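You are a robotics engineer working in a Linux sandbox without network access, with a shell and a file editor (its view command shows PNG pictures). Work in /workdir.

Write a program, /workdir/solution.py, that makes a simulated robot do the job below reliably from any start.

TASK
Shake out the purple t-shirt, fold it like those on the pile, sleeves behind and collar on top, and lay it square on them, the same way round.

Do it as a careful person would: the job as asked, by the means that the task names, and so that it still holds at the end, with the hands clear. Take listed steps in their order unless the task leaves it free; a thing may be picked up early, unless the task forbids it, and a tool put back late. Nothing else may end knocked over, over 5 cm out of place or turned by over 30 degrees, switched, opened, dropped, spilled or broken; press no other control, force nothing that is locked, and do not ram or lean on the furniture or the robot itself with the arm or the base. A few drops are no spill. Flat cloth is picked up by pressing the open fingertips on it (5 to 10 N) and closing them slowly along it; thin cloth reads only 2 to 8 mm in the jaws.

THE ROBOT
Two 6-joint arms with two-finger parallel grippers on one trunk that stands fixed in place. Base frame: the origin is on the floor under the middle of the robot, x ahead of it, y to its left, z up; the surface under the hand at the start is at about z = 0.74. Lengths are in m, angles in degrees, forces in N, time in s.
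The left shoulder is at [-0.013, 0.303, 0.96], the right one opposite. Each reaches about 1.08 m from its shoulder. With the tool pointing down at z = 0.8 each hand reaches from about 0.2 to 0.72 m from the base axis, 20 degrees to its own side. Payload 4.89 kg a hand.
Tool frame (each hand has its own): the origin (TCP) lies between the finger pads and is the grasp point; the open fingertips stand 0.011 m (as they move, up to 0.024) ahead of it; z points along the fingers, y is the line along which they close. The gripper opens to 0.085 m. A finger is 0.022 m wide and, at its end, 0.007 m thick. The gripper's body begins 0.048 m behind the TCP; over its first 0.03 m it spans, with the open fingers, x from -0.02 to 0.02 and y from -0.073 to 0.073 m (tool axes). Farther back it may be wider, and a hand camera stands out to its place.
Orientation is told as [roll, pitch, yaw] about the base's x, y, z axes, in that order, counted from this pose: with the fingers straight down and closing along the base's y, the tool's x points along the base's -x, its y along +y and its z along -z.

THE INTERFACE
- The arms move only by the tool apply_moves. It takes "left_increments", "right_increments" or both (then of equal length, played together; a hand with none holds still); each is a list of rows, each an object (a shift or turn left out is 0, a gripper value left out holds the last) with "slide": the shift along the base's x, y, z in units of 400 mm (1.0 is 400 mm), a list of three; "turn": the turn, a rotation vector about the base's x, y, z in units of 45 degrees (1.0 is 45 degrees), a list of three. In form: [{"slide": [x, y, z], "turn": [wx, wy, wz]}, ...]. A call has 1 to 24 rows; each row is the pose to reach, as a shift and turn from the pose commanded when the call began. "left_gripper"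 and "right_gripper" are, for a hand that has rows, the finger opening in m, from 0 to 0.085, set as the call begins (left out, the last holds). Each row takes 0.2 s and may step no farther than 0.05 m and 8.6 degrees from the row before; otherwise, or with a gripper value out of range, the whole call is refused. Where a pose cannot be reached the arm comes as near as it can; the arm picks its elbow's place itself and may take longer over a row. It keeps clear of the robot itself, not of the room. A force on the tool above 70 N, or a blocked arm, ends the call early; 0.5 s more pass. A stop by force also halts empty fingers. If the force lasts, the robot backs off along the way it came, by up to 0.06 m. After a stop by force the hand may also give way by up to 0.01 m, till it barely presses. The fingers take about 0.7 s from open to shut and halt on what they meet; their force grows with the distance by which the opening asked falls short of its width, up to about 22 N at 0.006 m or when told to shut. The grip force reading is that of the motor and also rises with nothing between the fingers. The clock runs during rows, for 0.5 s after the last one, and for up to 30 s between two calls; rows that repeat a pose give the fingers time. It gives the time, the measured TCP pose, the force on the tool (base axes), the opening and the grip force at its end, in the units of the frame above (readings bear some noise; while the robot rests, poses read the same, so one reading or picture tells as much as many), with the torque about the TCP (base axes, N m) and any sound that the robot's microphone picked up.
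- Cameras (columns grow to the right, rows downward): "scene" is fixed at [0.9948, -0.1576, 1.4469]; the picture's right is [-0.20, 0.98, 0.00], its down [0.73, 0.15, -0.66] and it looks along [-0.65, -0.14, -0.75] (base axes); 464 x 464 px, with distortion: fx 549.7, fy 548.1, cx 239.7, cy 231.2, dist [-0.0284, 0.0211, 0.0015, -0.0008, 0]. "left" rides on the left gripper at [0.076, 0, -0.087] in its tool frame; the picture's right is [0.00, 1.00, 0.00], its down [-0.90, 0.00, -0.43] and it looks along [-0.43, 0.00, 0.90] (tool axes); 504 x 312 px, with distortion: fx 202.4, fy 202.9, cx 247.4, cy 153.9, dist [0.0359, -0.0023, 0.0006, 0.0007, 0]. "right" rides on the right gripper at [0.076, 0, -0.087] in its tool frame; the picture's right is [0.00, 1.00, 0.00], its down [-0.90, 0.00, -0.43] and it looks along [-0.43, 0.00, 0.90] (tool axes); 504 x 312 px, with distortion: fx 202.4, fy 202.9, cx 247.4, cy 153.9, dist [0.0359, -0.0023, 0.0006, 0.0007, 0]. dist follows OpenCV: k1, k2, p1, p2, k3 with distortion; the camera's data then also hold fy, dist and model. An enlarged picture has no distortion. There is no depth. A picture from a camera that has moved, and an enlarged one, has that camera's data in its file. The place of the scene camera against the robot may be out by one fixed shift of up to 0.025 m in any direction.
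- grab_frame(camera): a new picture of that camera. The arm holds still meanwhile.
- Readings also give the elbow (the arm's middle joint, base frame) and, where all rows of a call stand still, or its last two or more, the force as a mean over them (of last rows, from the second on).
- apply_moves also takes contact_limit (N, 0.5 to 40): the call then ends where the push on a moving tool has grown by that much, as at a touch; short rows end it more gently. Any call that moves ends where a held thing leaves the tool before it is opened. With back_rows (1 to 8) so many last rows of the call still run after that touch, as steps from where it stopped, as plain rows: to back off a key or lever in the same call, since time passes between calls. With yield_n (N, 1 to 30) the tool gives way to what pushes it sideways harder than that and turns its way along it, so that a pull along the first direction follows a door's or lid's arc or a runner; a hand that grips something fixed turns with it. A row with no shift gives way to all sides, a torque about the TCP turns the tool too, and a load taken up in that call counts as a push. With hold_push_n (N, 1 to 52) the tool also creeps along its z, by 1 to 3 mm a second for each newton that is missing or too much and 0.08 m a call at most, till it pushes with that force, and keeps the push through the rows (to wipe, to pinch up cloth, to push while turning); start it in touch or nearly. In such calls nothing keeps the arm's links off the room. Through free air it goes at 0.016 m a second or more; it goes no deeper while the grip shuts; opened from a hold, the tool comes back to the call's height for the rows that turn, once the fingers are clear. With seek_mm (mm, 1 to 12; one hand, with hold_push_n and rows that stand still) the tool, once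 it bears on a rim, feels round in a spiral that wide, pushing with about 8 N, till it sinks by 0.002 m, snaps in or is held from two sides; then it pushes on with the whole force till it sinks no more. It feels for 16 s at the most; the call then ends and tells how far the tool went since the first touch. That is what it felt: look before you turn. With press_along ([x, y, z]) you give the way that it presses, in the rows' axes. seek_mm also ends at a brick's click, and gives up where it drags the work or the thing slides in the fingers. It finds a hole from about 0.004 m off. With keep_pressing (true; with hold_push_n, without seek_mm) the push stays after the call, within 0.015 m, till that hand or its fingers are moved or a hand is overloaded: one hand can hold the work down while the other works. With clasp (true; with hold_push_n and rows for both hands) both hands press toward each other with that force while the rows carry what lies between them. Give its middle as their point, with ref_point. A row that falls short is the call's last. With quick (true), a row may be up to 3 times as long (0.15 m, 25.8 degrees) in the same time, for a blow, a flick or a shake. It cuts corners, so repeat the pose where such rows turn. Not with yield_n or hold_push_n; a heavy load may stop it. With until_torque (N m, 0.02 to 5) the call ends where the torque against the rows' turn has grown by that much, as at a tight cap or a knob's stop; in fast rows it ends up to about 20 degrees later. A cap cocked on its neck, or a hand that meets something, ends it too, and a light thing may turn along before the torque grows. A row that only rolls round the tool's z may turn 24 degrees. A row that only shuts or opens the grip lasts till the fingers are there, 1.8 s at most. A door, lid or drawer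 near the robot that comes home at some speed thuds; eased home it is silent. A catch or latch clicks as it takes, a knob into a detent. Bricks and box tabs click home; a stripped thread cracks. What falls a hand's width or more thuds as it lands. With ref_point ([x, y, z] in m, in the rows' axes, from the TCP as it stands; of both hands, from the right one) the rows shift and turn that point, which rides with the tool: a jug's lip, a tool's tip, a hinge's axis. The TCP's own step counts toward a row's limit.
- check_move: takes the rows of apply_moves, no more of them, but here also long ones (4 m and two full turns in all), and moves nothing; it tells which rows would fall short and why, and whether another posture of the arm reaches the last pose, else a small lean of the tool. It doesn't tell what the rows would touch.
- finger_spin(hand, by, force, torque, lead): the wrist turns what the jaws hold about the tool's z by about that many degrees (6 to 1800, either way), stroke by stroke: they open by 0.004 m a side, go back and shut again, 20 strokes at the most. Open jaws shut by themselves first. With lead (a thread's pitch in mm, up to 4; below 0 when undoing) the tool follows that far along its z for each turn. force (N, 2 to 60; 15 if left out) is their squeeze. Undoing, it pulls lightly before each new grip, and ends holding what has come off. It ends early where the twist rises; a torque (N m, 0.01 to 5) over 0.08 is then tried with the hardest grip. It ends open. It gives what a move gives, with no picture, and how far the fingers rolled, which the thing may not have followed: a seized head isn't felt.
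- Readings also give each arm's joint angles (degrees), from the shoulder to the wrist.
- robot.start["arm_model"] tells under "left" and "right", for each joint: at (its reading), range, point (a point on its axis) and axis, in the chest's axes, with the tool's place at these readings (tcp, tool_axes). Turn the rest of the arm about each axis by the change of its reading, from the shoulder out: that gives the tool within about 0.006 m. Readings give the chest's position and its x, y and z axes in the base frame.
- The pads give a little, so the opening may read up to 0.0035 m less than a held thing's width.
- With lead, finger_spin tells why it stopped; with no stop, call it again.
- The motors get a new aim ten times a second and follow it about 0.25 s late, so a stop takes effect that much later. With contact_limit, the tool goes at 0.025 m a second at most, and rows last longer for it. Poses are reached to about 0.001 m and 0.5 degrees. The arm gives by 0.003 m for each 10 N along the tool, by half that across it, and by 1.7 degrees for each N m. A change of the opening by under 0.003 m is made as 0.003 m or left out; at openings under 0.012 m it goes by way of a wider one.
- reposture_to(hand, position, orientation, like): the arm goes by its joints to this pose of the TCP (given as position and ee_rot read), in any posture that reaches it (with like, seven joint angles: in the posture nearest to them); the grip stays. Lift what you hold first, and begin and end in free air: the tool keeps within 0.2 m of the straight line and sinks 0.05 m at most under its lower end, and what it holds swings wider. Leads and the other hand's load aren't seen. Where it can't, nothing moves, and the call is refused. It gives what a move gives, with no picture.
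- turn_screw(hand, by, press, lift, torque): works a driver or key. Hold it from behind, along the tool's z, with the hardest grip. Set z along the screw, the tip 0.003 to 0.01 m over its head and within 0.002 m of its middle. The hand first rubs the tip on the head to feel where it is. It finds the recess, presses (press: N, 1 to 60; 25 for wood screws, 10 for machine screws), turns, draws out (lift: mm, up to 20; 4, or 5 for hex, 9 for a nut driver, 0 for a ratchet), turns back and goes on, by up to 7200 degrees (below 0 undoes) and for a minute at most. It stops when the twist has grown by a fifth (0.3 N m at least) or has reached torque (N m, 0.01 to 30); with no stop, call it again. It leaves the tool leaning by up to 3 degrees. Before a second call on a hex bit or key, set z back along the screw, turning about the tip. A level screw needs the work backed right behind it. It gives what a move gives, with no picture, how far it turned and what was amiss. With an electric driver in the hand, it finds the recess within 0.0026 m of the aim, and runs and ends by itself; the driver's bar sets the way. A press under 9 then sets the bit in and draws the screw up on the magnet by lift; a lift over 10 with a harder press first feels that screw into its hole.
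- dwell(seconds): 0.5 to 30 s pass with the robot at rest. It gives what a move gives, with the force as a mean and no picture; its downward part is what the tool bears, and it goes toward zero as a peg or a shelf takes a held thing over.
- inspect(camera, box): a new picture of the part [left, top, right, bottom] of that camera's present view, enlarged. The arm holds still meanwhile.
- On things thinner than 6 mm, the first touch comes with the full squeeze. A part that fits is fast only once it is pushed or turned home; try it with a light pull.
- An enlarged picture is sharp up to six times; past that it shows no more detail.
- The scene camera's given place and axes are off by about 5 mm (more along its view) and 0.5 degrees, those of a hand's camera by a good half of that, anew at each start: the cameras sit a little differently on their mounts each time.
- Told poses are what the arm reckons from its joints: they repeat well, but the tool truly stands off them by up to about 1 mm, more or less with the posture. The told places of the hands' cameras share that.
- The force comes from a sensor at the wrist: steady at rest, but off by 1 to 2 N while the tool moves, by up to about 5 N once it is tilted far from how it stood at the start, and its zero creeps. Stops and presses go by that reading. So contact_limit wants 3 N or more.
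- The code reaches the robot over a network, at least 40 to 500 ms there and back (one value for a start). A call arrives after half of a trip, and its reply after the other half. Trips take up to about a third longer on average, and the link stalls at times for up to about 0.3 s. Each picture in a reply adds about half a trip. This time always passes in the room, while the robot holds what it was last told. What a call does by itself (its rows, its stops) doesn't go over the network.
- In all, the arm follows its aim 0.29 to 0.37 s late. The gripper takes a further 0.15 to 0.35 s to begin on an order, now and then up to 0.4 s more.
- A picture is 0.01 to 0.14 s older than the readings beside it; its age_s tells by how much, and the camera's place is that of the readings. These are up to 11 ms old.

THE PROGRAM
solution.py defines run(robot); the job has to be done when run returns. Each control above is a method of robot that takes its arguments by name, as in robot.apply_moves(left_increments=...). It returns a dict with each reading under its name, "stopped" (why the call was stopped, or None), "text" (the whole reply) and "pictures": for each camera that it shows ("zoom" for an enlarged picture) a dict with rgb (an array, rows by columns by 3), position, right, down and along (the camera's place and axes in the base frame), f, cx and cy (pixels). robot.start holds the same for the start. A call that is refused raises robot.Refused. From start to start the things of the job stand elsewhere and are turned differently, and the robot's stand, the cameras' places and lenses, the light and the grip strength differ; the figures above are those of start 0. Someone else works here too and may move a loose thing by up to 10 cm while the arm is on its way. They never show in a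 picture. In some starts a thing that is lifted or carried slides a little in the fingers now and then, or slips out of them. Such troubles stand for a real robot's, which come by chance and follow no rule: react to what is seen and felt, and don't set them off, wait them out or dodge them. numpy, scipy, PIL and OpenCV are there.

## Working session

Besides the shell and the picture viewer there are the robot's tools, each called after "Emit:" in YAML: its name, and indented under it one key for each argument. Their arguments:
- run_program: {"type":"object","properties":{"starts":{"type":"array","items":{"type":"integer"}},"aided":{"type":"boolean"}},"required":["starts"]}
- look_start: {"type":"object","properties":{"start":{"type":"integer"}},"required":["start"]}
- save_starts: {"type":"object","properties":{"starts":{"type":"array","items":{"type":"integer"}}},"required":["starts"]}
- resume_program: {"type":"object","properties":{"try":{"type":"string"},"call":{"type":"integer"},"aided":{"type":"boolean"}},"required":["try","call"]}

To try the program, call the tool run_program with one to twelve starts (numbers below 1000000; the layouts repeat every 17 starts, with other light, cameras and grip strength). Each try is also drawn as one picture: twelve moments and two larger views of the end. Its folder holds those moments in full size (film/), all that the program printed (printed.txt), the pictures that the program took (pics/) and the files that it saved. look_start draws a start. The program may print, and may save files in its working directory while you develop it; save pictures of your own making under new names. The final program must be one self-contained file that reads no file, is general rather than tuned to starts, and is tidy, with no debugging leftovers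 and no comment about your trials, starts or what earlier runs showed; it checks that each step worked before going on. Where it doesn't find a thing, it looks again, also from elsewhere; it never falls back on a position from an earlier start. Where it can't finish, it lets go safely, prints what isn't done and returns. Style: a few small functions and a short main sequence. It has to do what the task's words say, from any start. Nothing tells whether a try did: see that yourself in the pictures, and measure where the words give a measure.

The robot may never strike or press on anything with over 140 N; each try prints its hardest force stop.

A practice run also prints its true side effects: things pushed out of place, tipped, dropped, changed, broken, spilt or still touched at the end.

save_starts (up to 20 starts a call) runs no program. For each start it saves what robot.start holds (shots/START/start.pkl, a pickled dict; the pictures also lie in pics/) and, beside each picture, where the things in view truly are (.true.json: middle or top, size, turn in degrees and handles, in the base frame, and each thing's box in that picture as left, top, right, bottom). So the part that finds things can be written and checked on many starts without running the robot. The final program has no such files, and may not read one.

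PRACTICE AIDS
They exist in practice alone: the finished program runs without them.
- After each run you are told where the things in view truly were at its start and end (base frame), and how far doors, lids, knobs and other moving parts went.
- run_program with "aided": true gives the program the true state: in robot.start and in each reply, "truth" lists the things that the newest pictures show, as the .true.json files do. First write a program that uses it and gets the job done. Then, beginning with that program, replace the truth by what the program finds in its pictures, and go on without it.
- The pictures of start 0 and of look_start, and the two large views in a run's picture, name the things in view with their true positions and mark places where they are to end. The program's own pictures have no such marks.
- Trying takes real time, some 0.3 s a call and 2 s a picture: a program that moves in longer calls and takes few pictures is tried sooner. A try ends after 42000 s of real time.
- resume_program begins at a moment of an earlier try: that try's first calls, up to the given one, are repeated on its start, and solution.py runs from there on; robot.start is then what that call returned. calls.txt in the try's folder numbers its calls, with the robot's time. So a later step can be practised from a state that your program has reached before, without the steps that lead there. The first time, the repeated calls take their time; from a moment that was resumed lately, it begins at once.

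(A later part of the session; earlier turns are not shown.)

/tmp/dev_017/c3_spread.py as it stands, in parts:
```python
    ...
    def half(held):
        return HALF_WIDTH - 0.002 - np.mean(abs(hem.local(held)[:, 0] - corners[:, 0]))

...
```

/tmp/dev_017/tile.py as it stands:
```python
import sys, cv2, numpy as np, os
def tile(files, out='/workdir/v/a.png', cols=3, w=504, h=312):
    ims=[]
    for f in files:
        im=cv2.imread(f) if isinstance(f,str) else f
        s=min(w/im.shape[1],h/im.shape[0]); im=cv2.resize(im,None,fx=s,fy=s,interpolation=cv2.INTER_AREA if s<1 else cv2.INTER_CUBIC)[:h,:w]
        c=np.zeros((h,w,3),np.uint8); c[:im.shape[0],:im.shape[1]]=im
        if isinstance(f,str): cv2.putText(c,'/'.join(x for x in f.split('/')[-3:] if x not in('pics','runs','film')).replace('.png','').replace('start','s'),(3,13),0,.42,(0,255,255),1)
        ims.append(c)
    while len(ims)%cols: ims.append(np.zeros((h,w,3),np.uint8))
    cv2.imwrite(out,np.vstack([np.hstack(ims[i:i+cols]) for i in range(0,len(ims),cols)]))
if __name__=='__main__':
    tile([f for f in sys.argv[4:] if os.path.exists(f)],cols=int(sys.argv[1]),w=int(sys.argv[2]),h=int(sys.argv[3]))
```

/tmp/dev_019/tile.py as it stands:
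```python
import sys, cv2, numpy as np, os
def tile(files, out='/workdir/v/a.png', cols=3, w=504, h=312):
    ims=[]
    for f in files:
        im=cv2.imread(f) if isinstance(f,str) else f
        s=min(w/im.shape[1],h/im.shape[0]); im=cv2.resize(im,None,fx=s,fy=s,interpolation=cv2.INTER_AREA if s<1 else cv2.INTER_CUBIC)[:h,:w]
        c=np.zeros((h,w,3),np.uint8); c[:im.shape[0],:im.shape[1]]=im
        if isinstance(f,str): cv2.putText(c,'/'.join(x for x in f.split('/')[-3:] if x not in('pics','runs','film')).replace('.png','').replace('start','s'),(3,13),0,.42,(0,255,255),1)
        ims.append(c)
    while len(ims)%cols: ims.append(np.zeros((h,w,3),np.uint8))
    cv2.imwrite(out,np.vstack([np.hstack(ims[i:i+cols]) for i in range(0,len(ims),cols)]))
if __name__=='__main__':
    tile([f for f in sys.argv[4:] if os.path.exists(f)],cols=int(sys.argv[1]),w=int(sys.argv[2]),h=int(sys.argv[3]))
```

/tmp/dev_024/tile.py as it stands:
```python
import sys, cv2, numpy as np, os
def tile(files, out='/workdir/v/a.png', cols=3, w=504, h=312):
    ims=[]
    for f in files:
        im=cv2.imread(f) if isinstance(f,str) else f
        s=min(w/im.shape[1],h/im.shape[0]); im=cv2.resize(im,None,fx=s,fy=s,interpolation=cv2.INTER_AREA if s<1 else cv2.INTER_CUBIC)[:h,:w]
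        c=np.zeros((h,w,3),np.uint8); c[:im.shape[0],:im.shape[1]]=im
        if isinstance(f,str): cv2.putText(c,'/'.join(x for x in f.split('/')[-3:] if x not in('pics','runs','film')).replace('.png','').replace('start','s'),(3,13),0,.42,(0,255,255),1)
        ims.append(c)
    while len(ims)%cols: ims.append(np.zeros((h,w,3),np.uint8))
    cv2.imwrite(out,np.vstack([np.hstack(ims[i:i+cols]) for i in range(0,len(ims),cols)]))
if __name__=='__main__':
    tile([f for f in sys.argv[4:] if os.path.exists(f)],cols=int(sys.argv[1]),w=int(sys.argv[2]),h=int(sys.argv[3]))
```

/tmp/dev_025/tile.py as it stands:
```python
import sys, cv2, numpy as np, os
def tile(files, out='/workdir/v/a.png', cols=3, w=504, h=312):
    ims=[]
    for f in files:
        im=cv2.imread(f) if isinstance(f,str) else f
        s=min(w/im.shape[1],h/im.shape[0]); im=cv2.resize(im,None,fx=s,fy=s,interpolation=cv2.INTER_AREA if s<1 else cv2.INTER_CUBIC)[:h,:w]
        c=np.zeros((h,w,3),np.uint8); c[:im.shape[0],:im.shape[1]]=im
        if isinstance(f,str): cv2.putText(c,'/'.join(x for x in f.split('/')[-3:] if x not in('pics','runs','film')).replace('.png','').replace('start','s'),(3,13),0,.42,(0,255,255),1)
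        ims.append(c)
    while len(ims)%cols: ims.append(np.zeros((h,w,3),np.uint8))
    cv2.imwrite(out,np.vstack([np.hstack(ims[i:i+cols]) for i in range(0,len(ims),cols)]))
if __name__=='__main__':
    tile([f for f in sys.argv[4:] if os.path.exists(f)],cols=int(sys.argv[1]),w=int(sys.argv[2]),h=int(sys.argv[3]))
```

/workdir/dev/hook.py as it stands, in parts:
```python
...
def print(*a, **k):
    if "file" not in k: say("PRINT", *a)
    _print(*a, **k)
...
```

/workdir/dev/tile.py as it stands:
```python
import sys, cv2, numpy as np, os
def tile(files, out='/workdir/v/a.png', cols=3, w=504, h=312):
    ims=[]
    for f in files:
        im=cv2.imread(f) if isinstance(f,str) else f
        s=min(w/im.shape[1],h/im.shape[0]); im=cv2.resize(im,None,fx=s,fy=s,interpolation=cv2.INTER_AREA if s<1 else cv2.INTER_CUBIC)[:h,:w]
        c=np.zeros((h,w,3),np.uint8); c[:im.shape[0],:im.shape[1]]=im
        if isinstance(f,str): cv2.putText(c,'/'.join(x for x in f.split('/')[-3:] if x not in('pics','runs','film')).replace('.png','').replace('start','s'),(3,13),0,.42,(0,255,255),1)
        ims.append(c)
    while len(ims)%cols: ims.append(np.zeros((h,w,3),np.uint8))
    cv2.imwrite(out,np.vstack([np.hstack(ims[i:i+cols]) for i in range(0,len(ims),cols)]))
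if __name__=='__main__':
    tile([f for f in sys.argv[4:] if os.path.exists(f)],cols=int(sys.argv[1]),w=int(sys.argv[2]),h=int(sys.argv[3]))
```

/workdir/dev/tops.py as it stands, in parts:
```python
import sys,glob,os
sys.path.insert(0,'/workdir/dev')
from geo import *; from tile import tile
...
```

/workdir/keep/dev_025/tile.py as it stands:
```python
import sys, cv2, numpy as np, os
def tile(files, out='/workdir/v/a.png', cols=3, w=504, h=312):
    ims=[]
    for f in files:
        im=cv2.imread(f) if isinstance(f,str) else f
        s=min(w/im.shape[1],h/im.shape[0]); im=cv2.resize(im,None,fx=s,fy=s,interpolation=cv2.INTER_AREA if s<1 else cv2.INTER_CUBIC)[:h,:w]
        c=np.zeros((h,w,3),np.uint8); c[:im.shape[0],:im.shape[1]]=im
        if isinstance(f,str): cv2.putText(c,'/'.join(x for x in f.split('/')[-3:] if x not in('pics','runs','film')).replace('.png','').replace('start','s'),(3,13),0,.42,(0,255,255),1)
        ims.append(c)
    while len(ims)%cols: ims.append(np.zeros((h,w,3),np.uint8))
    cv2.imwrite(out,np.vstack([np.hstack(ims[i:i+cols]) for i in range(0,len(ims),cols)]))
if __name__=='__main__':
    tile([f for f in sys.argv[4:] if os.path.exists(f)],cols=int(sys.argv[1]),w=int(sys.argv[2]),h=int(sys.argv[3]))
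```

View /workdir/v/a.png

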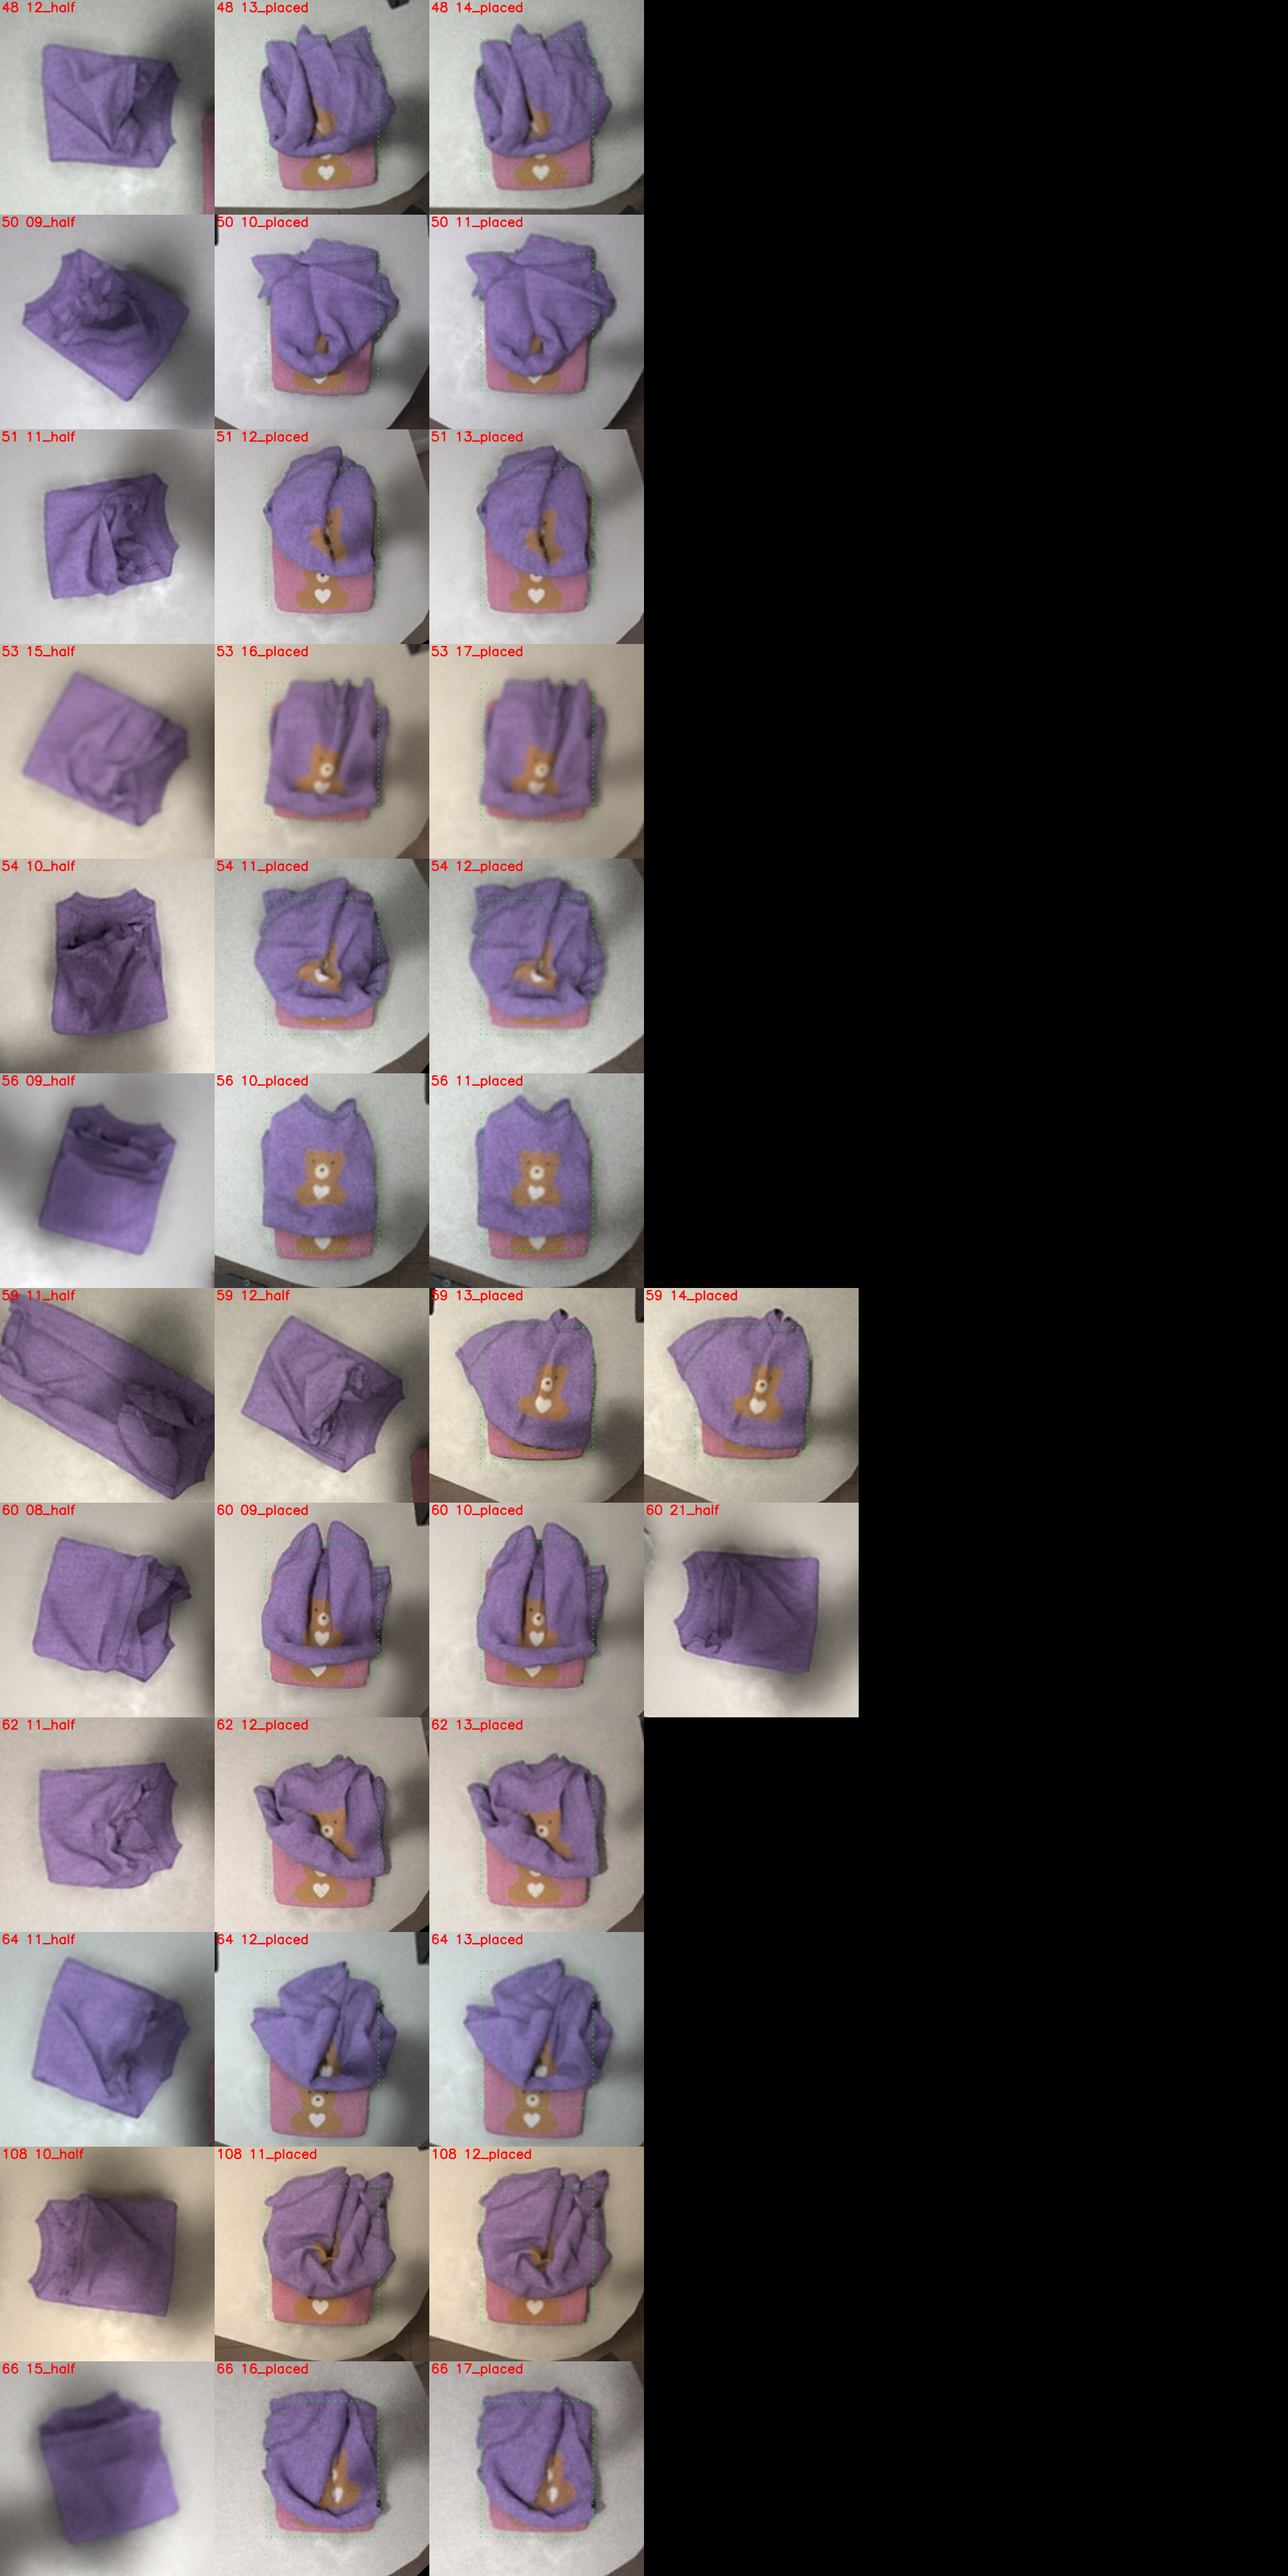

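```bash
cd /workdir; for s in 31 36 39 43 45 47 49 55 58 61 63 91; do echo "== $s L$((s%17))"; sed "s/{'centre.*//" runs/025_start$s/log.txt | grep -v SHORT | awk '/plan_stacking|stack_plan|plan_lay_on/{f=1} f{print}' | grep -E "closing|call [0-9]+$" | head -4 | cut -c1-220; done; ls runs/025_start31; python3 - <<'E'
import sys,glob; sys.path.insert(0,'/workdir/dev')
from tile import *
rows=[]
for run,ss in (('025',(31,36,39,43,45,47,49,55,58,61,63,91)),('019',(205,30,32,33,34,37,38,41,42,44,46,74)),('017',(17,18,19,20,21,22,23,24,25,26,28,29))):
  for s in ss:
    fs=sorted(glob.glob(f'/workdir/runs/{run}_start{s}/w[0-9]*placed.png'))[:1]
    for f in fs:
        h=[g for g in sorted(glob.glob(f'/workdir/runs/{run}_start{s}/w[0-9]*half.png')) if g<f][-1:]
        for g in h+[f]:
            im=cv2.imread(g); im=np.clip(im*(215/max(60,np.percentile(im,90))),0,255).astype(np.uint8); cv2.putText(im,f'{s} L{s%17} '+os.path.basename(g)[1:-4],(3,24),0,.9,(0,0,255),2); rows.append(im)
tile(rows,cols=6,w=300,h=300)
E
```

```text
== 31 L14
== 36 L2
== 39 L5
== 43 L9
== 45 L11
== 47 L13
== 49 L15
== 55 L4
== 58 L7
== 61 L10
== 63 L12
== 91 L6
calls.txt
film.png
log.txt
p11_125_scene.png
p11_126_left.png
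p11_127_right.png
poses.txt
printed.txt
solution.py
v01_.png
v02_.png
v03_draw.png
v04_tips.png
v05_tips.png
v06_hem.png
v07_hem.png
v08_side.png
v09_side.png
v10_side.png
v11_half.png
v12_placed.png
w11_half.png
w12_placed.png
```

View /workdir/v/a.png

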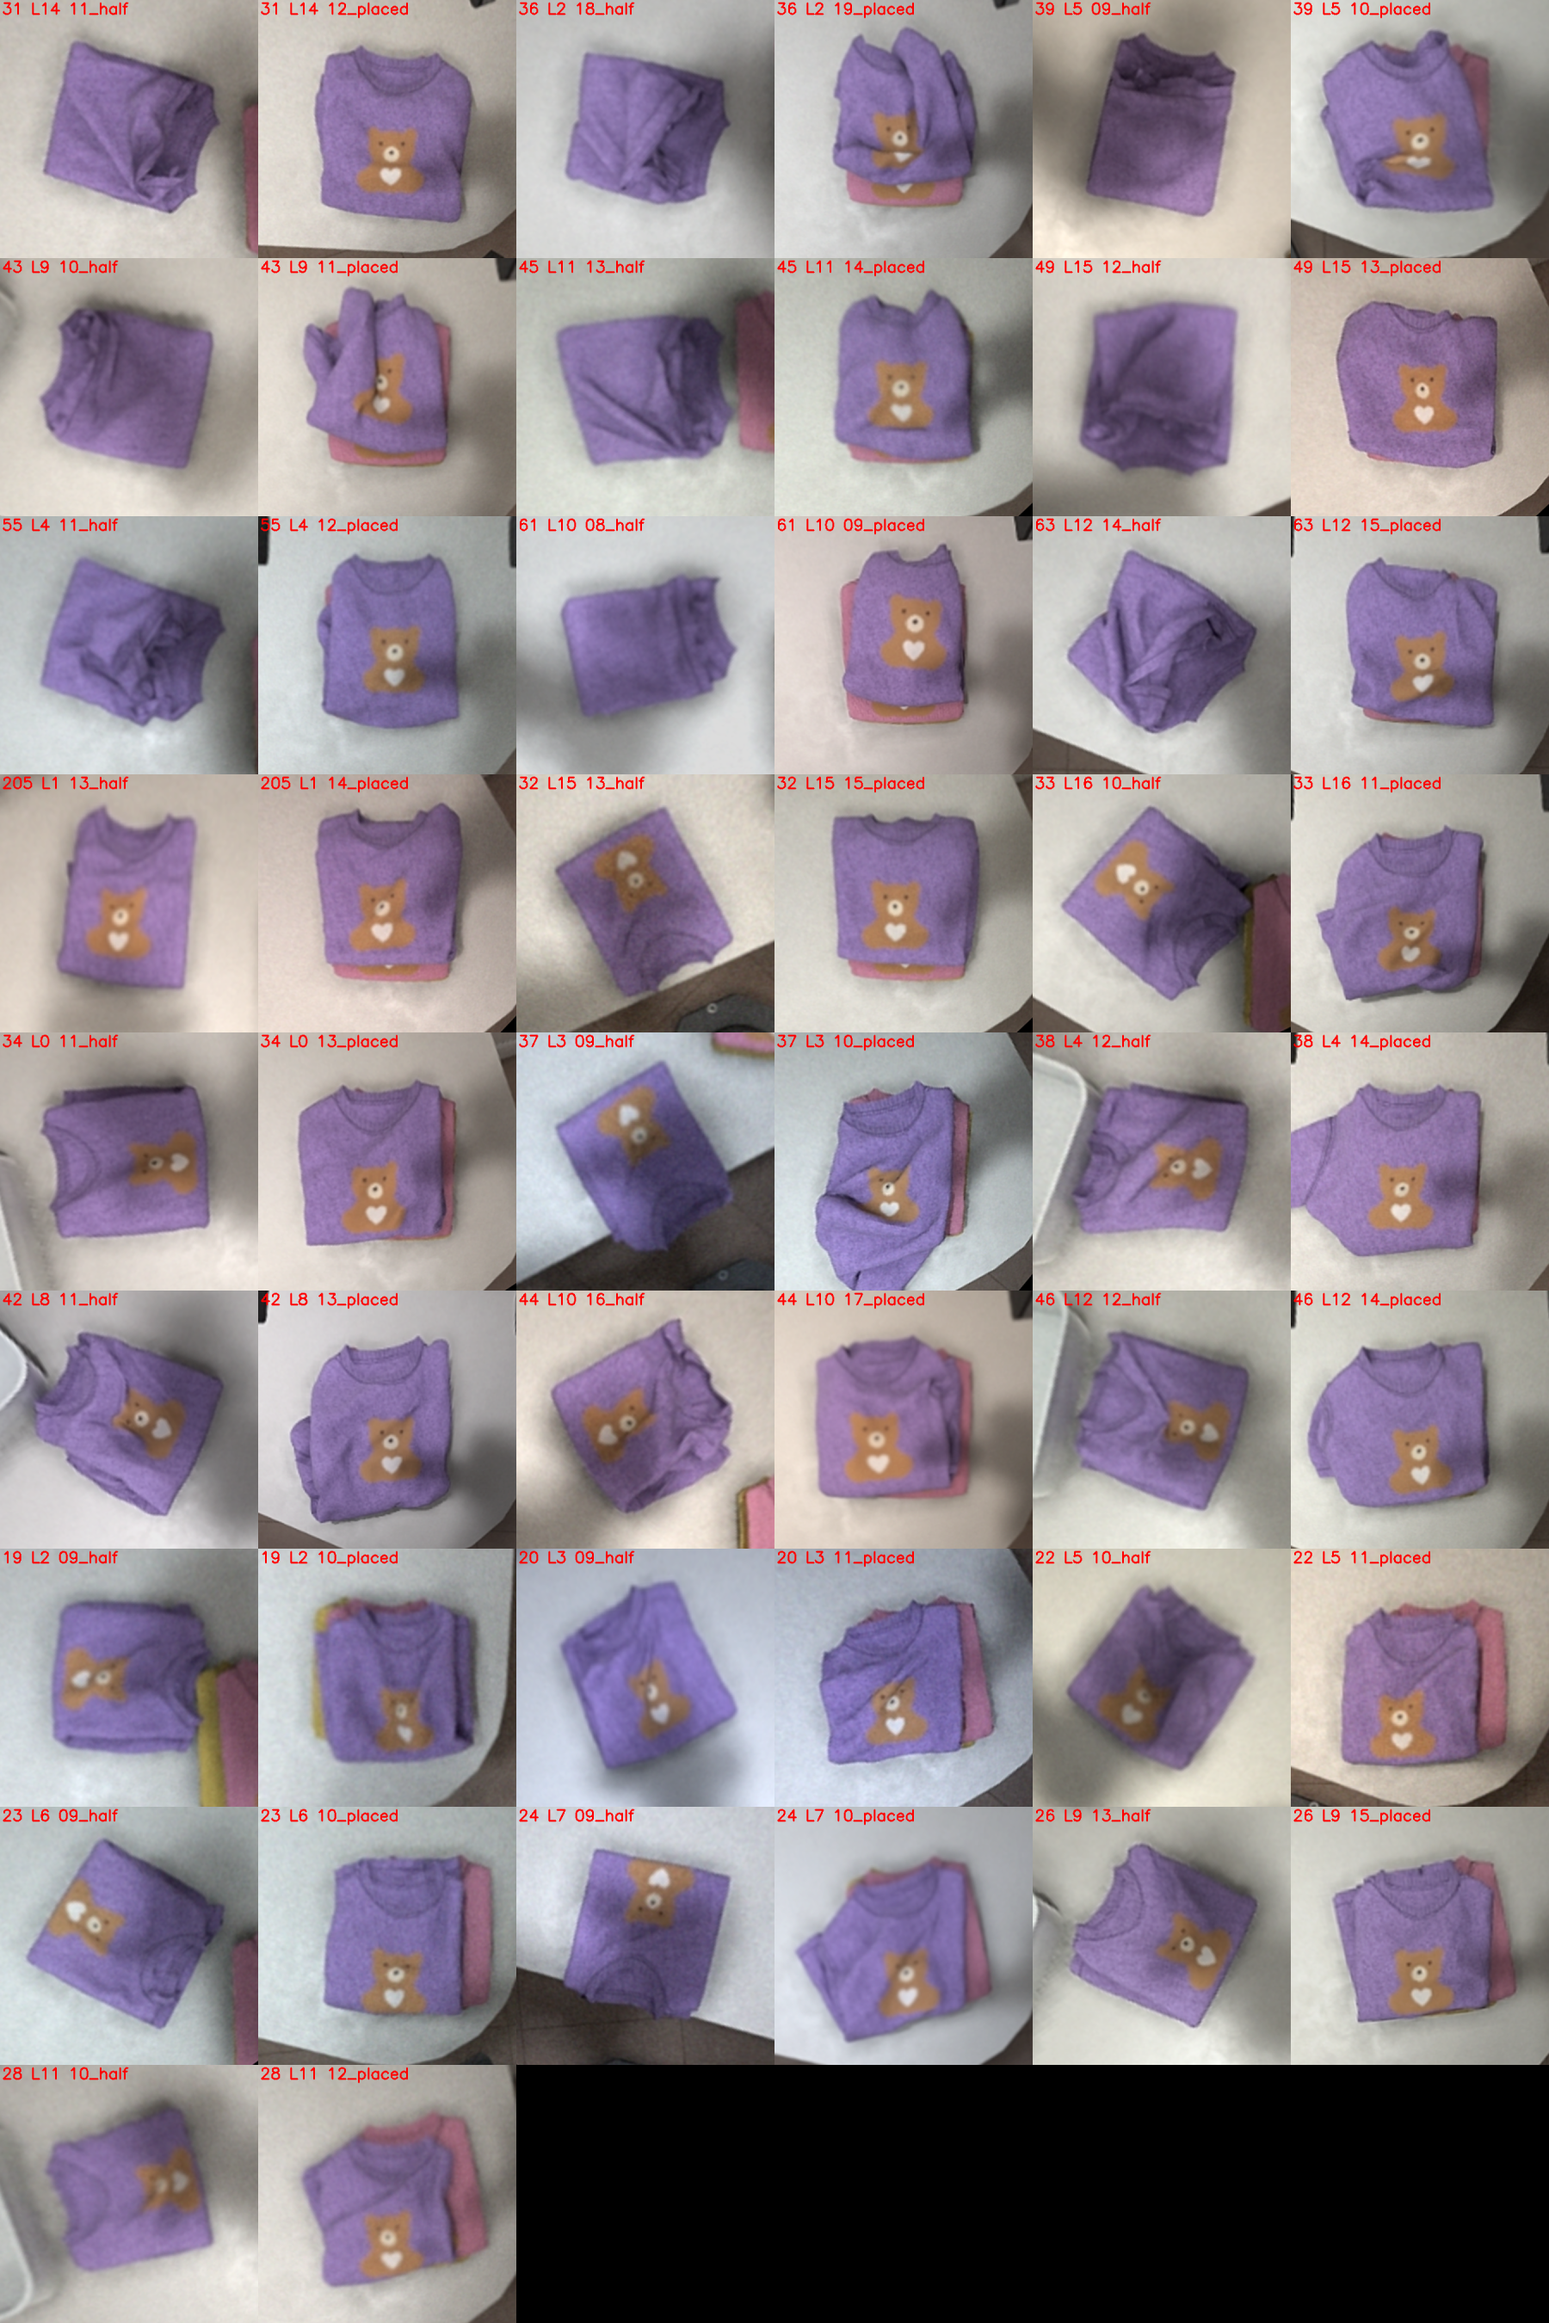

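```bash
cd /workdir; sed -n '/laying it on the pile/,$p' keep/dev_025/c4_fold.py; for s in 31 36 39 43 45 49 55 61 63; do echo "== $s L$((s%17))"; sed "s/{'centre.*//" runs/025_start$s/log.txt | grep -v SHORT | awk '/fold_in_half/{f=1} f{print}' | awk '/see pink/{g=1} g{print}' | grep -E "closing|call [0-9]+$|pinch|rect|plan " | head -8 | cut -c1-230; done
```

```text
# ---------------------------------------------------------------- laying it on the pile

def plan_at_fold(table, package, size, places, bite, ways):
    """Takes the folded shirt by these places on its fold and follows one of ways(held points in its frame)."""
    spots = [(package.world([x, bite / 2 - 0.006 - size[1] / 2]), package.y) for x in places]
    return plan_carry(spots, lambda hands, held: ways(package.local(held)), table.relief, bite)


def plan_hang(table, package, size, turn_over, places, bite, beyond):
    """Lifts the folded shirt till it hangs, sets its collar on the pile's far end and lays it down from there."""
    def way(x, y, turn):
        pile, hang, low = table.pile, size[1] / 2 - y, PILE_HEIGHT + 0.025
        base, top = level(table.relief, package.world([x, y])), low + 1.02 * hang
        lifted, over = package.world([0, y + 0.1]), pile.world([0, y + beyond + hang])
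        points = [waypoint(package.world([x, y + ahead]), height) for ahead, height in ((0.03, base + 0.07), (0.07, 0.18), (0.1, top))]
        points += [waypoint(lifted + k * (over - lifted) + x * heading(package.angle + 90 + k * turn), top, turn=k * turn)
                   for k in (1 / 3, 2 / 3, 1)]
        return points + [waypoint(pile.world([-x if turn_over else x, y + beyond + short * hang]), low + high * hang,
                                  -V["stack_lean"] * (1 - 0.7 * short) * pile.y, turn)
                         for short, high in V["hang"]]

    def ways(held):
        least = wrap(table.pile.angle - package.angle + 180 * turn_over)
        for turn in [least] + [least - 360 * np.sign(least)] * int(abs(least) > 130):
            yield abs(turn) / 4, [way(x, y, turn) for x, y in held]

    return plan_at_fold(table, package, size, places, bite, ways)


def plan_tug(table, package, size):
    """Takes the shirt on the pile by the corners of its fold, pulls them apart and draws it square."""
    def way(x, y):
        start, end = package.world([x, y]), table.pile.world([x + 0.006 * np.sign(x), y - 0.011])
        return [waypoint(start, 0.085), waypoint((start + end) / 2, 0.085, -20 * table.pile.y), waypoint(end, 0.064, -35 * table.pile.y)]

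    return plan_at_fold(table, package, size, np.array([1, -1]) * (size[0] / 2 - 0.02), 0.04, lambda held: [(0, [way(x, y) for x, y in held])])


def overhang(table, cloth):
    """How far the shirt reaches out over the pile's edges: [[right, near], [left, far]]."""
    return np.percentile(table.pile.local(cloth.points), [0.7, 99.3], axis=0) * [[-1], [1]] - PILE_SIZE / 2


def untidiness(cloth):
    """How far a folded shirt is off a smooth rectangle of the pile's size with its print in the middle; 1 is the limit."""
    package, size = rectangle(cloth)
    sticking_out = (abs(package.local(cloth.outline)) - size / 2).max()
    off_centre = abs(package.local(cloth.emblem)[:, 0].mean()) if shows_print(cloth) else 1
    return np.r_[abs(size - PILE_SIZE + 0.008) / 0.025, (1 - cloth.area / size.prod()) / 0.12, sticking_out / 0.02, off_centre / 0.025]


def stack(arms, table, cloth, frame):
    """Turns the folded shirt over onto the pile and draws it square there."""
    table.find_pile(arms)
    for _ in range(5):
        package, size = rectangle(cloth, frame.angle)
        x, y = table.pile.local(package.origin)
        turn_over, on_pile = not shows_print(cloth), max(abs(x), abs(y)) < 0.1
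        square = abs(overhang(table, cloth)).max() < V["edge"] and abs(wrap(package.angle - table.pile.angle)) < 5
        if not turn_over and untidiness(cloth).max() > (V["tidy"] if square else 2 * V["tidy"]):
            raise Spoiled("the folded shirt is not neat")
        if square and not turn_over:
            return
        plan = plan_tug(table, package, size) if on_pile and not turn_over and y > -0.005 else None
        if plan:
            held = arms.carry(plan, thickness=0.016, force=9, stroke=-0.02)
        else:
            plan = (V["two"] and plan_hang(table, package, size, turn_over, np.array([1, -1]) * (size[0] / 2 - 0.022), V["two_bite"], V["two_beyond"])
                    or plan_hang(table, package, size, turn_over, [0], V["one_bite"], V["one_beyond"]))
            held = arms.carry(plan, thickness=0.014, force=12, stroke=-V["stack_stroke"], slow_from=7)
        if held or on_pile:
            cloth = table.find_shirt(arms, table.pile.origin, PILE_HEIGHT + 0.01, height=0.36)
            table.track_pile(arms, cloth)
        else:
            cloth = table.find_shirt(arms, package.origin, 0.014)
    raise Spoiled("the folded shirt could not be laid square on the pile")


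def fold_and_stack(arms, table):
    """Does the whole job, starting over from the shaking out where a step has spoilt the shirt."""
    table.folding_places = {side: folding_places(table, side) for side in (1, -1)}
    while True:
        try:
            cloth, frame = shake_out(arms, table)
            cloth, frame = fold_sides(arms, table, cloth, frame)
            cloth, frame = fold_in_half(arms, table, cloth, frame)
            return stack(arms, table, cloth, frame)
        except Spoiled as reason:
            if arms.reading["clock"] > V["last_start"]:
                raise
            print("Starting over:", reason)


def run(robot):
    arms = Arms(robot)
    try:
        fold_and_stack(arms, Table(arms))
    except (Unfinished, robot.Refused) as reason:
        print("Not done:", reason)
    arms.travel({}, opening=0.085)
== 31 L14
 317.2   rect [0.398, -0.553] -42.0 [0.177, 0.209] extent [[-0.092, -0.107], [0.09, 0.113]]
 317.2   rect [0.617, -0.422] -148.0 [0.188, 0.21] extent [[-0.097, -0.108], [0.1, 0.115]]
 317.2 plan_hang call 119
 317.2   plan [[0.728, -0.438], [0.651, -0.315]] (260, []) cpu 0.8
 317.2       right closing -148 from [0.728, -0.438, 0.0, 0.0, 0.0, 122.0] to [0.296, -0.558, 0.067, 2.386, 10.335, 48.0] leans [0, 0, 0, 0, 0, 0, 8, 15, 22, 22, 17, 11]
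 317.2       left closing -148 from [0.651, -0.315, 0.0, -7.949, 12.721, -58.0] to [0.392, -0.451, 0.067, -7.151, 39.751, -132.0] leans [15, 17, 17, 17, 24, 38, 60, 52, 38, 38, 40, 40]
 332.4   pinch True ('right', 0.0078, [-0.02, -0.012, 0.008], [1.7, 2.2, 12.7]) ('left', 0.0067, [-0.019, -0.013, 0.01], [2.1, 1.4, 11.7])
 337.9   peek call 125
== 36 L2
 438.5   rect [0.413, -0.607] -44.0 [0.176, 0.207] extent [[-0.09, -0.107], [0.091, 0.111]]
 438.5   rect [0.585, -0.391] -147.0 [0.182, 0.197] extent [[-0.096, -0.102], [0.094, 0.11]]
 438.5 plan_hang call 185
 438.5   plan [[0.689, -0.406], [0.614, -0.29]] None cpu 0.9
 438.5 plan_hang call 185
 438.5   plan [[0.648, -0.351]] (35, []) cpu 0.2
 438.5       right closing -147 from [0.648, -0.351, 0.0, 0.0, 0.0, -57.0] to [0.389, -0.583, 0.067, -12.254, 18.87, -134.0] leans [0, 0, 0, 0, 0, 0, 8, 15, 22, 30, 30, 22]
 448.7   pinch True ('right', 0.0085, [-0.023, -0.016, 0.008], [2.8, 1.5, 14.1])
== 39 L5
 246.8   rect [0.578, -0.245] 20.0 [0.176, 0.21] extent [[-0.09, -0.107], [0.09, 0.112]]
 246.8   rect [0.741, 0.089] 8.0 [0.17, 0.217] extent [[-0.089, -0.11], [0.087, 0.118]]
 246.8 plan_hang call 93
 246.8   plan [[0.644, 0.14], [0.662, 0.014]] (883, []) cpu 1.4
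 246.8       left closing 8 from [0.644, 0.14, 0.0, 0.0, 0.0, -82.0] to [0.528, -0.331, 0.067, -37.135, -5.219, 110.0] leans [0, 0, 0, 8, 17, 32, 23, 17, 15, 15, 38, 38]
 246.8       right closing 8 from [0.662, 0.014, 0.0, 5.219, -37.135, -82.0] to [0.485, -0.212, 0.067, 36.091, 12.646, 110.0] leans [38, 38, 38, 30, 31, 32, 62, 64, 57, 57, 38, 38]
 263.9   pinch True ('left', 0.0076, [0.024, 0.003, 0.008], [-2.9, -1.2, 13.4]) ('right', 0.0079, [0.024, 0.003, 0.012], [-2.5, 0.1, 11.6])
 297.6   rect [0.57, -0.226] 30.0 [0.203, 0.239] extent [[-0.105, -0.125], [0.111, 0.128]]
== 43 L9
 254.3   rect [0.447, -0.594] -31.0 [0.178, 0.213] extent [[-0.092, -0.109], [0.092, 0.114]]
 254.3   rect [0.734, -0.273] 48.0 [0.195, 0.206] extent [[-0.101, -0.105], [0.099, 0.114]]
 254.3 plan_hang call 102
 254.3   plan [[0.622, -0.284], [0.734, -0.385]] None cpu 1.0
 254.3 plan_hang call 102
 254.3   plan [[0.678, -0.335]] (40, []) cpu 0.2
 254.3       right closing 48 from [0.678, -0.335, 0.0, 0.0, 0.0, -42.0] to [0.405, -0.569, 0.067, -16.721, 15.055, 59.0] leans [0, 0, 0, 0, 0, 0, 8, 15, 22, 30, 30, 22]
 264.1   pinch True ('right', 0.0051, [0.018, 0.018, 0.006], [-2.5, -2.1, 12.1])
== 45 L11
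 355.9   rect [0.458, -0.531] -59.0 [0.185, 0.21] extent [[-0.094, -0.107], [0.095, 0.113]]
 355.9   rect [0.629, -0.402] -139.0 [0.195, 0.213] extent [[-0.105, -0.112], [0.1, 0.115]]
 355.9 plan_hang call 141
 355.9   plan [[0.744, -0.401], [0.646, -0.288]] None cpu 0.9
 355.9 plan_hang call 141
 355.9   plan [[0.691, -0.348]] (33, []) cpu 0.2
 355.9       right closing -139 from [0.691, -0.348, 0.0, 0.0, 0.0, -49.0] to [0.437, -0.494, 0.067, -18.942, 33.222, -149.0] leans [0, 0, 0, 0, 0, 0, 8, 15, 24, 31, 38, 38]
 366.0   pinch True ('right', 0.008, [-0.02, -0.02, 0.007], [2.2, 2.4, 12.9])
== 49 L15
 295.4   rect [0.617, -0.226] -24.0 [0.176, 0.209] extent [[-0.092, -0.107], [0.091, 0.112]]
 295.4   rect [0.615, 0.109] 155.0 [0.2, 0.224] extent [[-0.108, -0.116], [0.104, 0.12]]
 295.4 plan_hang call 128
 295.4   plan [[0.666, -0.001], [0.732, 0.14]] (18, []) cpu 0.8
 295.4       right closing 155 from [0.666, -0.001, 0.0, 0.0, 0.0, 65.0] to [0.513, -0.265, 0.067, -33.987, 15.848, 66.0] leans [0, 0, 0, 0, 0, 0, 8, 15, 22, 30, 38, 38]
 295.4       left closing 155 from [0.732, 0.14, 0.0, 0.0, 0.0, -115.0] to [0.576, -0.122, 0.067, -33.987, 15.848, -114.0] leans [0, 0, 0, 0, 0, 7, 15, 15, 22, 30, 38, 38]
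 308.5   pinch True ('right', 0.0068, [-0.021, 0.011, 0.008], [2.4, -1.0, 11.7]) ('left', 0.0032, [-0.021, 0.009, 0.009], [2.4, -2.2, 11.4])
 313.7   peek call 133
== 55 L4
 319.3   rect [0.432, -0.666] -33.0 [0.174, 0.208] extent [[-0.089, -0.107], [0.091, 0.11]]
 319.3   rect [0.643, -0.497] -141.0 [0.184, 0.215] extent [[-0.098, -0.11], [0.097, 0.116]]
 319.3 plan_hang call 116
 319.3   plan [[0.756, -0.496], [0.668, -0.387]] None cpu 0.9
 319.3 plan_hang call 116
 319.3   plan [[0.708, -0.445]] (30, []) cpu 0.1
 319.3       right closing -141 from [0.708, -0.445, 0.0, 0.0, 0.0, -51.0] to [0.396, -0.642, 0.067, -18.88, 23.314, -123.0] leans [0, 0, 0, 0, 0, 0, 8, 17, 24, 31, 31, 30]
 332.5   pinch True ('right', 0.0064, [-0.022, -0.018, 0.007], [2.9, 1.7, 11.9])
== 61 L10
 207.2   rect [0.746, -0.17] 14.0 [0.176, 0.21] extent [[-0.09, -0.107], [0.092, 0.113]]
 207.2   rect [0.745, 0.108] -66.0 [0.161, 0.212] extent [[-0.084, -0.109], [0.087, 0.117]]
 207.2 plan_hang call 86
 207.2   plan [[0.763, 0.212], [0.656, 0.164]] None cpu 1.1
 207.2 plan_hang call 86
 207.2   plan [[0.712, 0.183]] (33, []) cpu 0.2
 207.2       right closing -66 from [0.712, 0.183, 0.0, 0.0, 0.0, 24.0] to [0.705, -0.18, 0.067, -37.308, -8.401, -76.0] leans [0, 0, 0, 0, 0, 0, 8, 15, 24, 31, 38, 38]
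 217.8   pinch True ('right', 0.0083, [0.014, -0.025, 0.009], [-1.5, 2.7, 12.9])
== 63 L12
 266.8   rect [0.471, -0.576] -22.0 [0.176, 0.209] extent [[-0.09, -0.107], [0.091, 0.112]]
 266.8   rect [0.617, -0.328] -148.0 [0.2, 0.203] extent [[-0.107, -0.113], [0.104, 0.112]]
 266.8 plan_hang call 115
 266.8   plan [[0.728, -0.351], [0.645, -0.218]] (323, []) cpu 0.8
 266.8       right closing -148 from [0.728, -0.351, 0.0, 0.0, 0.0, -58.0] to [0.378, -0.622, 0.067, -27.03, 0.798, -112.0] leans [0, 0, 0, 0, 0, 0, 0, 11, 21, 27, 27, 27]
 266.8       left closing -148 from [0.645, -0.218, 0.0, -15.898, 25.441, -58.0] to [0.436, -0.478, 0.067, -13.512, 35.776, -112.0] leans [30, 30, 30, 30, 30, 31, 60, 60, 45, 46, 46, 38]
 280.2   pinch True ('right', 0.0083, [-0.019, -0.012, 0.008], [2.7, 2.1, 11.6]) ('left', 0.006, [-0.019, -0.013, 0.008], [1.4, 0.7, 11.5])
 285.1   peek call 120
```

```bash
cd /workdir; sed -n '/laying it on the pile/,/^def run/p' runs/019_start34/solution.py; for r in 020_start34 021_start34 022_start34 023_start42 026_start43; do echo == $r; ls runs/$r | tr '\n' ' '; echo; done; ls runs/025*/p*scene.png
```

```text
# ---------------------------------------------------------------- laying it on the pile

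def plan_move(table, package, goal, size, inward, pull):
    """Lifts the folded shirt by the edge from which a direction leads in, and lays it on the goal.
    pull: (distance left, height) along the way's end, for a hold 0.16 from the far edge; the first is the carrying height."""
    def way(hand, local, turn, stop):
        scale, low = (size / 2 @ abs(inward) - local @ inward) / 0.16, pull[-1][1]
        start, back = goal.world(pull[0][0] * inward), goal.world(inward) - goal.origin
        points = [waypoint(package.world(local + 0.02 * inward), 0.07)]
        for k in (0.1, 0.3, 0.55, 0.8, 1):
            frame = Frame(package.origin + k * (start - package.origin), package.angle + k * turn)
            points.append(waypoint(frame.world(local + 0.03 * (1 - k) * inward), min(0.12 + 0.4 * k, low + scale * (pull[0][1] - low)), turn=k * turn))
        for short, height in pull[1:]:
            if hand == "left" and short < stop:
                short, height = stop, np.interp(stop, *np.transpose(pull[::-1]))
            points.append(waypoint(goal.world(local + short * scale * inward), low + scale * (height - low),
                                   -V["stack_lean"] * back * (1 - short / pull[1][0] * 0.7), turn))
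        return points

    def routes(hands, held):
        least = wrap(goal.angle - package.angle)
        for stop in (0, 0.025, 0.045, 0.065):
            for turn in [least] + [least - 360 * np.sign(least)] * int(abs(least) > 130):
                yield abs(turn) / 4 + V["stop_cost"] * stop, [way(hand, local, turn, stop) for hand, local in zip(hands, package.local(held))]

    spots = [end * left_of(inward) * (size / 2 - 0.022) - inward * (size / 2 - V["stack_bite"] / 2 + 0.006) for end in (1, -1)]
    spots = np.minimum(spots, [1, size[1] / 2 - 0.045])
    return plan_carry([(package.world(spot), package.world(inward) - package.origin) for spot in spots], routes, table.relief, V["stack_bite"])


def staging_place(table):
    """A place beside the pile where a folded shirt lies the same way round and both hands reach it."""
    frame = Frame([0, 0], table.pile.angle)
    crowding = at(table.crowding, table.spots[:, None] + frame.world(mirrored([[0.1, 0.12], [0.1, 0], [0.1, -0.12]])))
    cost = 3000 * crowding.max(1) + 100 * norm(table.spots - table.pile.world([0.3, 0]))
    cost += pair_strain(*(table.spots + frame.world([-0.08, y]) for y in (-0.09, 0.09)))
    return Frame(table.spots[cost.argmin()], frame.angle)


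def plan_staging(table, package, goal, size):
    plans = [plan_move(table, package, goal, size, inward, [(0.11, 0.11), (0.06, 0.07), (0.025, 0.04), (0, 0.025)])
             for inward in np.array([[1.0, 0], [-1, 0], [0, 1]])]
    return min(filter(None, plans), key=lambda plan: plan.cost, default=None)


def plan_stacking(table, package, size):
    """Lifts the folded shirt by one edge onto the pile."""
    goal = Frame(table.pile.world(V["offset"]), table.pile.angle)
    plans = (plan_move(table, package, goal, size, np.array(inward, float), pull) for inward, pull in V["edges"])
    return next(filter(None, plans), None)


def stack(arms, table, cloth):
    for _ in range(4):
        package, size = rectangle(cloth)
        table.find_pile(arms)
        place = staging_place(table)
        plan, staged = plan_stacking(table, package, size), plan_stacking(table, place, size)
        if staged and (plan is None or plan.cost > staged.cost + 250) and (move := plan_staging(table, package, place, size)):
            arms.carry(move, thickness=0.014, force=12, stroke=-V["stack_stroke"])
            package = place
        elif arms.carry(plan, thickness=0.014, force=12, stroke=-V["stack_stroke"], slow_from=V["slow_from"]):
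            return find(arms, "purple", table.pile.origin, PILE_HEIGHT + 0.014, height=0.36)
        cloth = find(arms, "purple", package.origin, 0.014)
    raise Spoiled("the folded shirt could not be taken to the pile")


def run(robot):
== 020_start34
calls.txt film.png log.txt p02_17_scene.png p02_18_left.png p02_19_right.png poses.txt printed.txt solution.py v01_.png v02_staged.png v03_placed.png w02_staged.png w03_placed.png 
== 021_start34
calls.txt film.png log.txt poses.txt printed.txt solution.py v01_.png v02_staged.png v03_placed.png v04_placed.png v05_placed.png w02_staged.png w03_placed.png w04_placed.png w05_placed.png 
== 022_start34
calls.txt film.png log.txt poses.txt printed.txt solution.py v01_.png v02_staged.png v03_placed.png v04_placed.png w02_staged.png w03_placed.png w04_placed.png 
== 023_start42
calls.txt film.png log.txt p03_33_scene.png p03_34_left.png p03_35_right.png poses.txt printed.txt solution.py v01_.png v02_.png v03_half.png v04_placed.png w03_half.png w04_placed.png 
== 026_start43
calls.txt film.png log.txt p00_7_scene.png p00_8_right.png p01_20_scene.png p01_21_right.png poses.txt printed.txt solution.py v01_placed.png v02_placed.png w01_placed.png w02_placed.png 
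runs/025_start31/p11_125_scene.png
runs/025_start36/p18_190_scene.png
runs/025_start43/p10_108_scene.png
runs/025_start45/p13_147_scene.png
runs/025_start47/p18_209_scene.png
runs/025_start49/p12_133_scene.png
runs/025_start49/p13_146_scene.png
runs/025_start55/p11_122_scene.png
runs/025_start61/p08_91_scene.png
runs/025_start61/p09_105_scene.png
runs/025_start63/p14_120_scene.png
```

```bash
cd /workdir; head -1 runs/019_start34/log.txt | cut -c1-900; python3 - <<'E'
import sys,glob; sys.path.insert(0,'/workdir/dev')
from tile import *
rows=[]
for f in ['025_start31/p11_125_scene','025_start31/p11_127_right','025_start36/p18_190_scene','025_start36/p18_192_right','025_start43/p10_108_scene','025_start43/p10_110_right','025_start45/p13_147_scene','025_start45/p13_149_right','025_start55/p11_122_scene','025_start55/p11_124_right','025_start61/p08_91_scene','025_start61/p08_93_right','026_start43/p00_7_scene','026_start43/p00_8_right','020_start34/p02_17_scene','023_start42/p03_33_scene']:
    im=cv2.imread('runs/'+f+'.png')
    if im is None: print(f); continue
    cv2.putText(im,f,(3,24),0,.7,(0,0,255),2); rows.append(im)
tile(rows,cols=4,w=480,h=440)
E
```

```text
 {'order': [['hem', 'sleeve'], ['sleeve'], ['hem'], ['sleeve'], ['hem']], 'reach': 0.03, 'top': 0.075, 'turn_cost': 0.25, 'pinch_wait': 1, 'lay_wait': 5, 'lay_step': 0.045, 'profile': (1.05, 0.78, 0.44, 0.16, 0), 'flip': 'sleeves', 'hem_pinch': {'inward': [1, 0], 'inset': [0.01, 0.014], 'bite': 0.028, 'stroke': -0.02}, 'flip_pinch': {'inward': [0, 1], 'inset': [0.014, 0.01], 'bite': 0.028, 'stroke': 0.03}, 'side_bite': 0.03, 'side_stroke': 0.02, 'slack': 0.01, 'hem_z': 0.014, 'hem_lean': 10, 'sleeve_z': (0.024, 0.034), 'sleeve_lean': 30, 'half_travel': 0.4, 'half_top': 0.15, 'half_z': 0.038, 'half_bite': 0.04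, 'half_lean': 40, 'half_depth': 0.015, 'half_stroke': 0.025, 'edges': [([1, 0], [(0.24, 0.12), (0.16, 0.125), (0.11, 0.16), (0.068, 0.163), (0.04, 0.115), (0.015, 0.084), (0, 0.067)])], 'offset': [0, 0.003], 'stack_bite': 0.05, 'stack_lean': 40, 'stack_stroke': 0.02, 'slow_from': 9,
```

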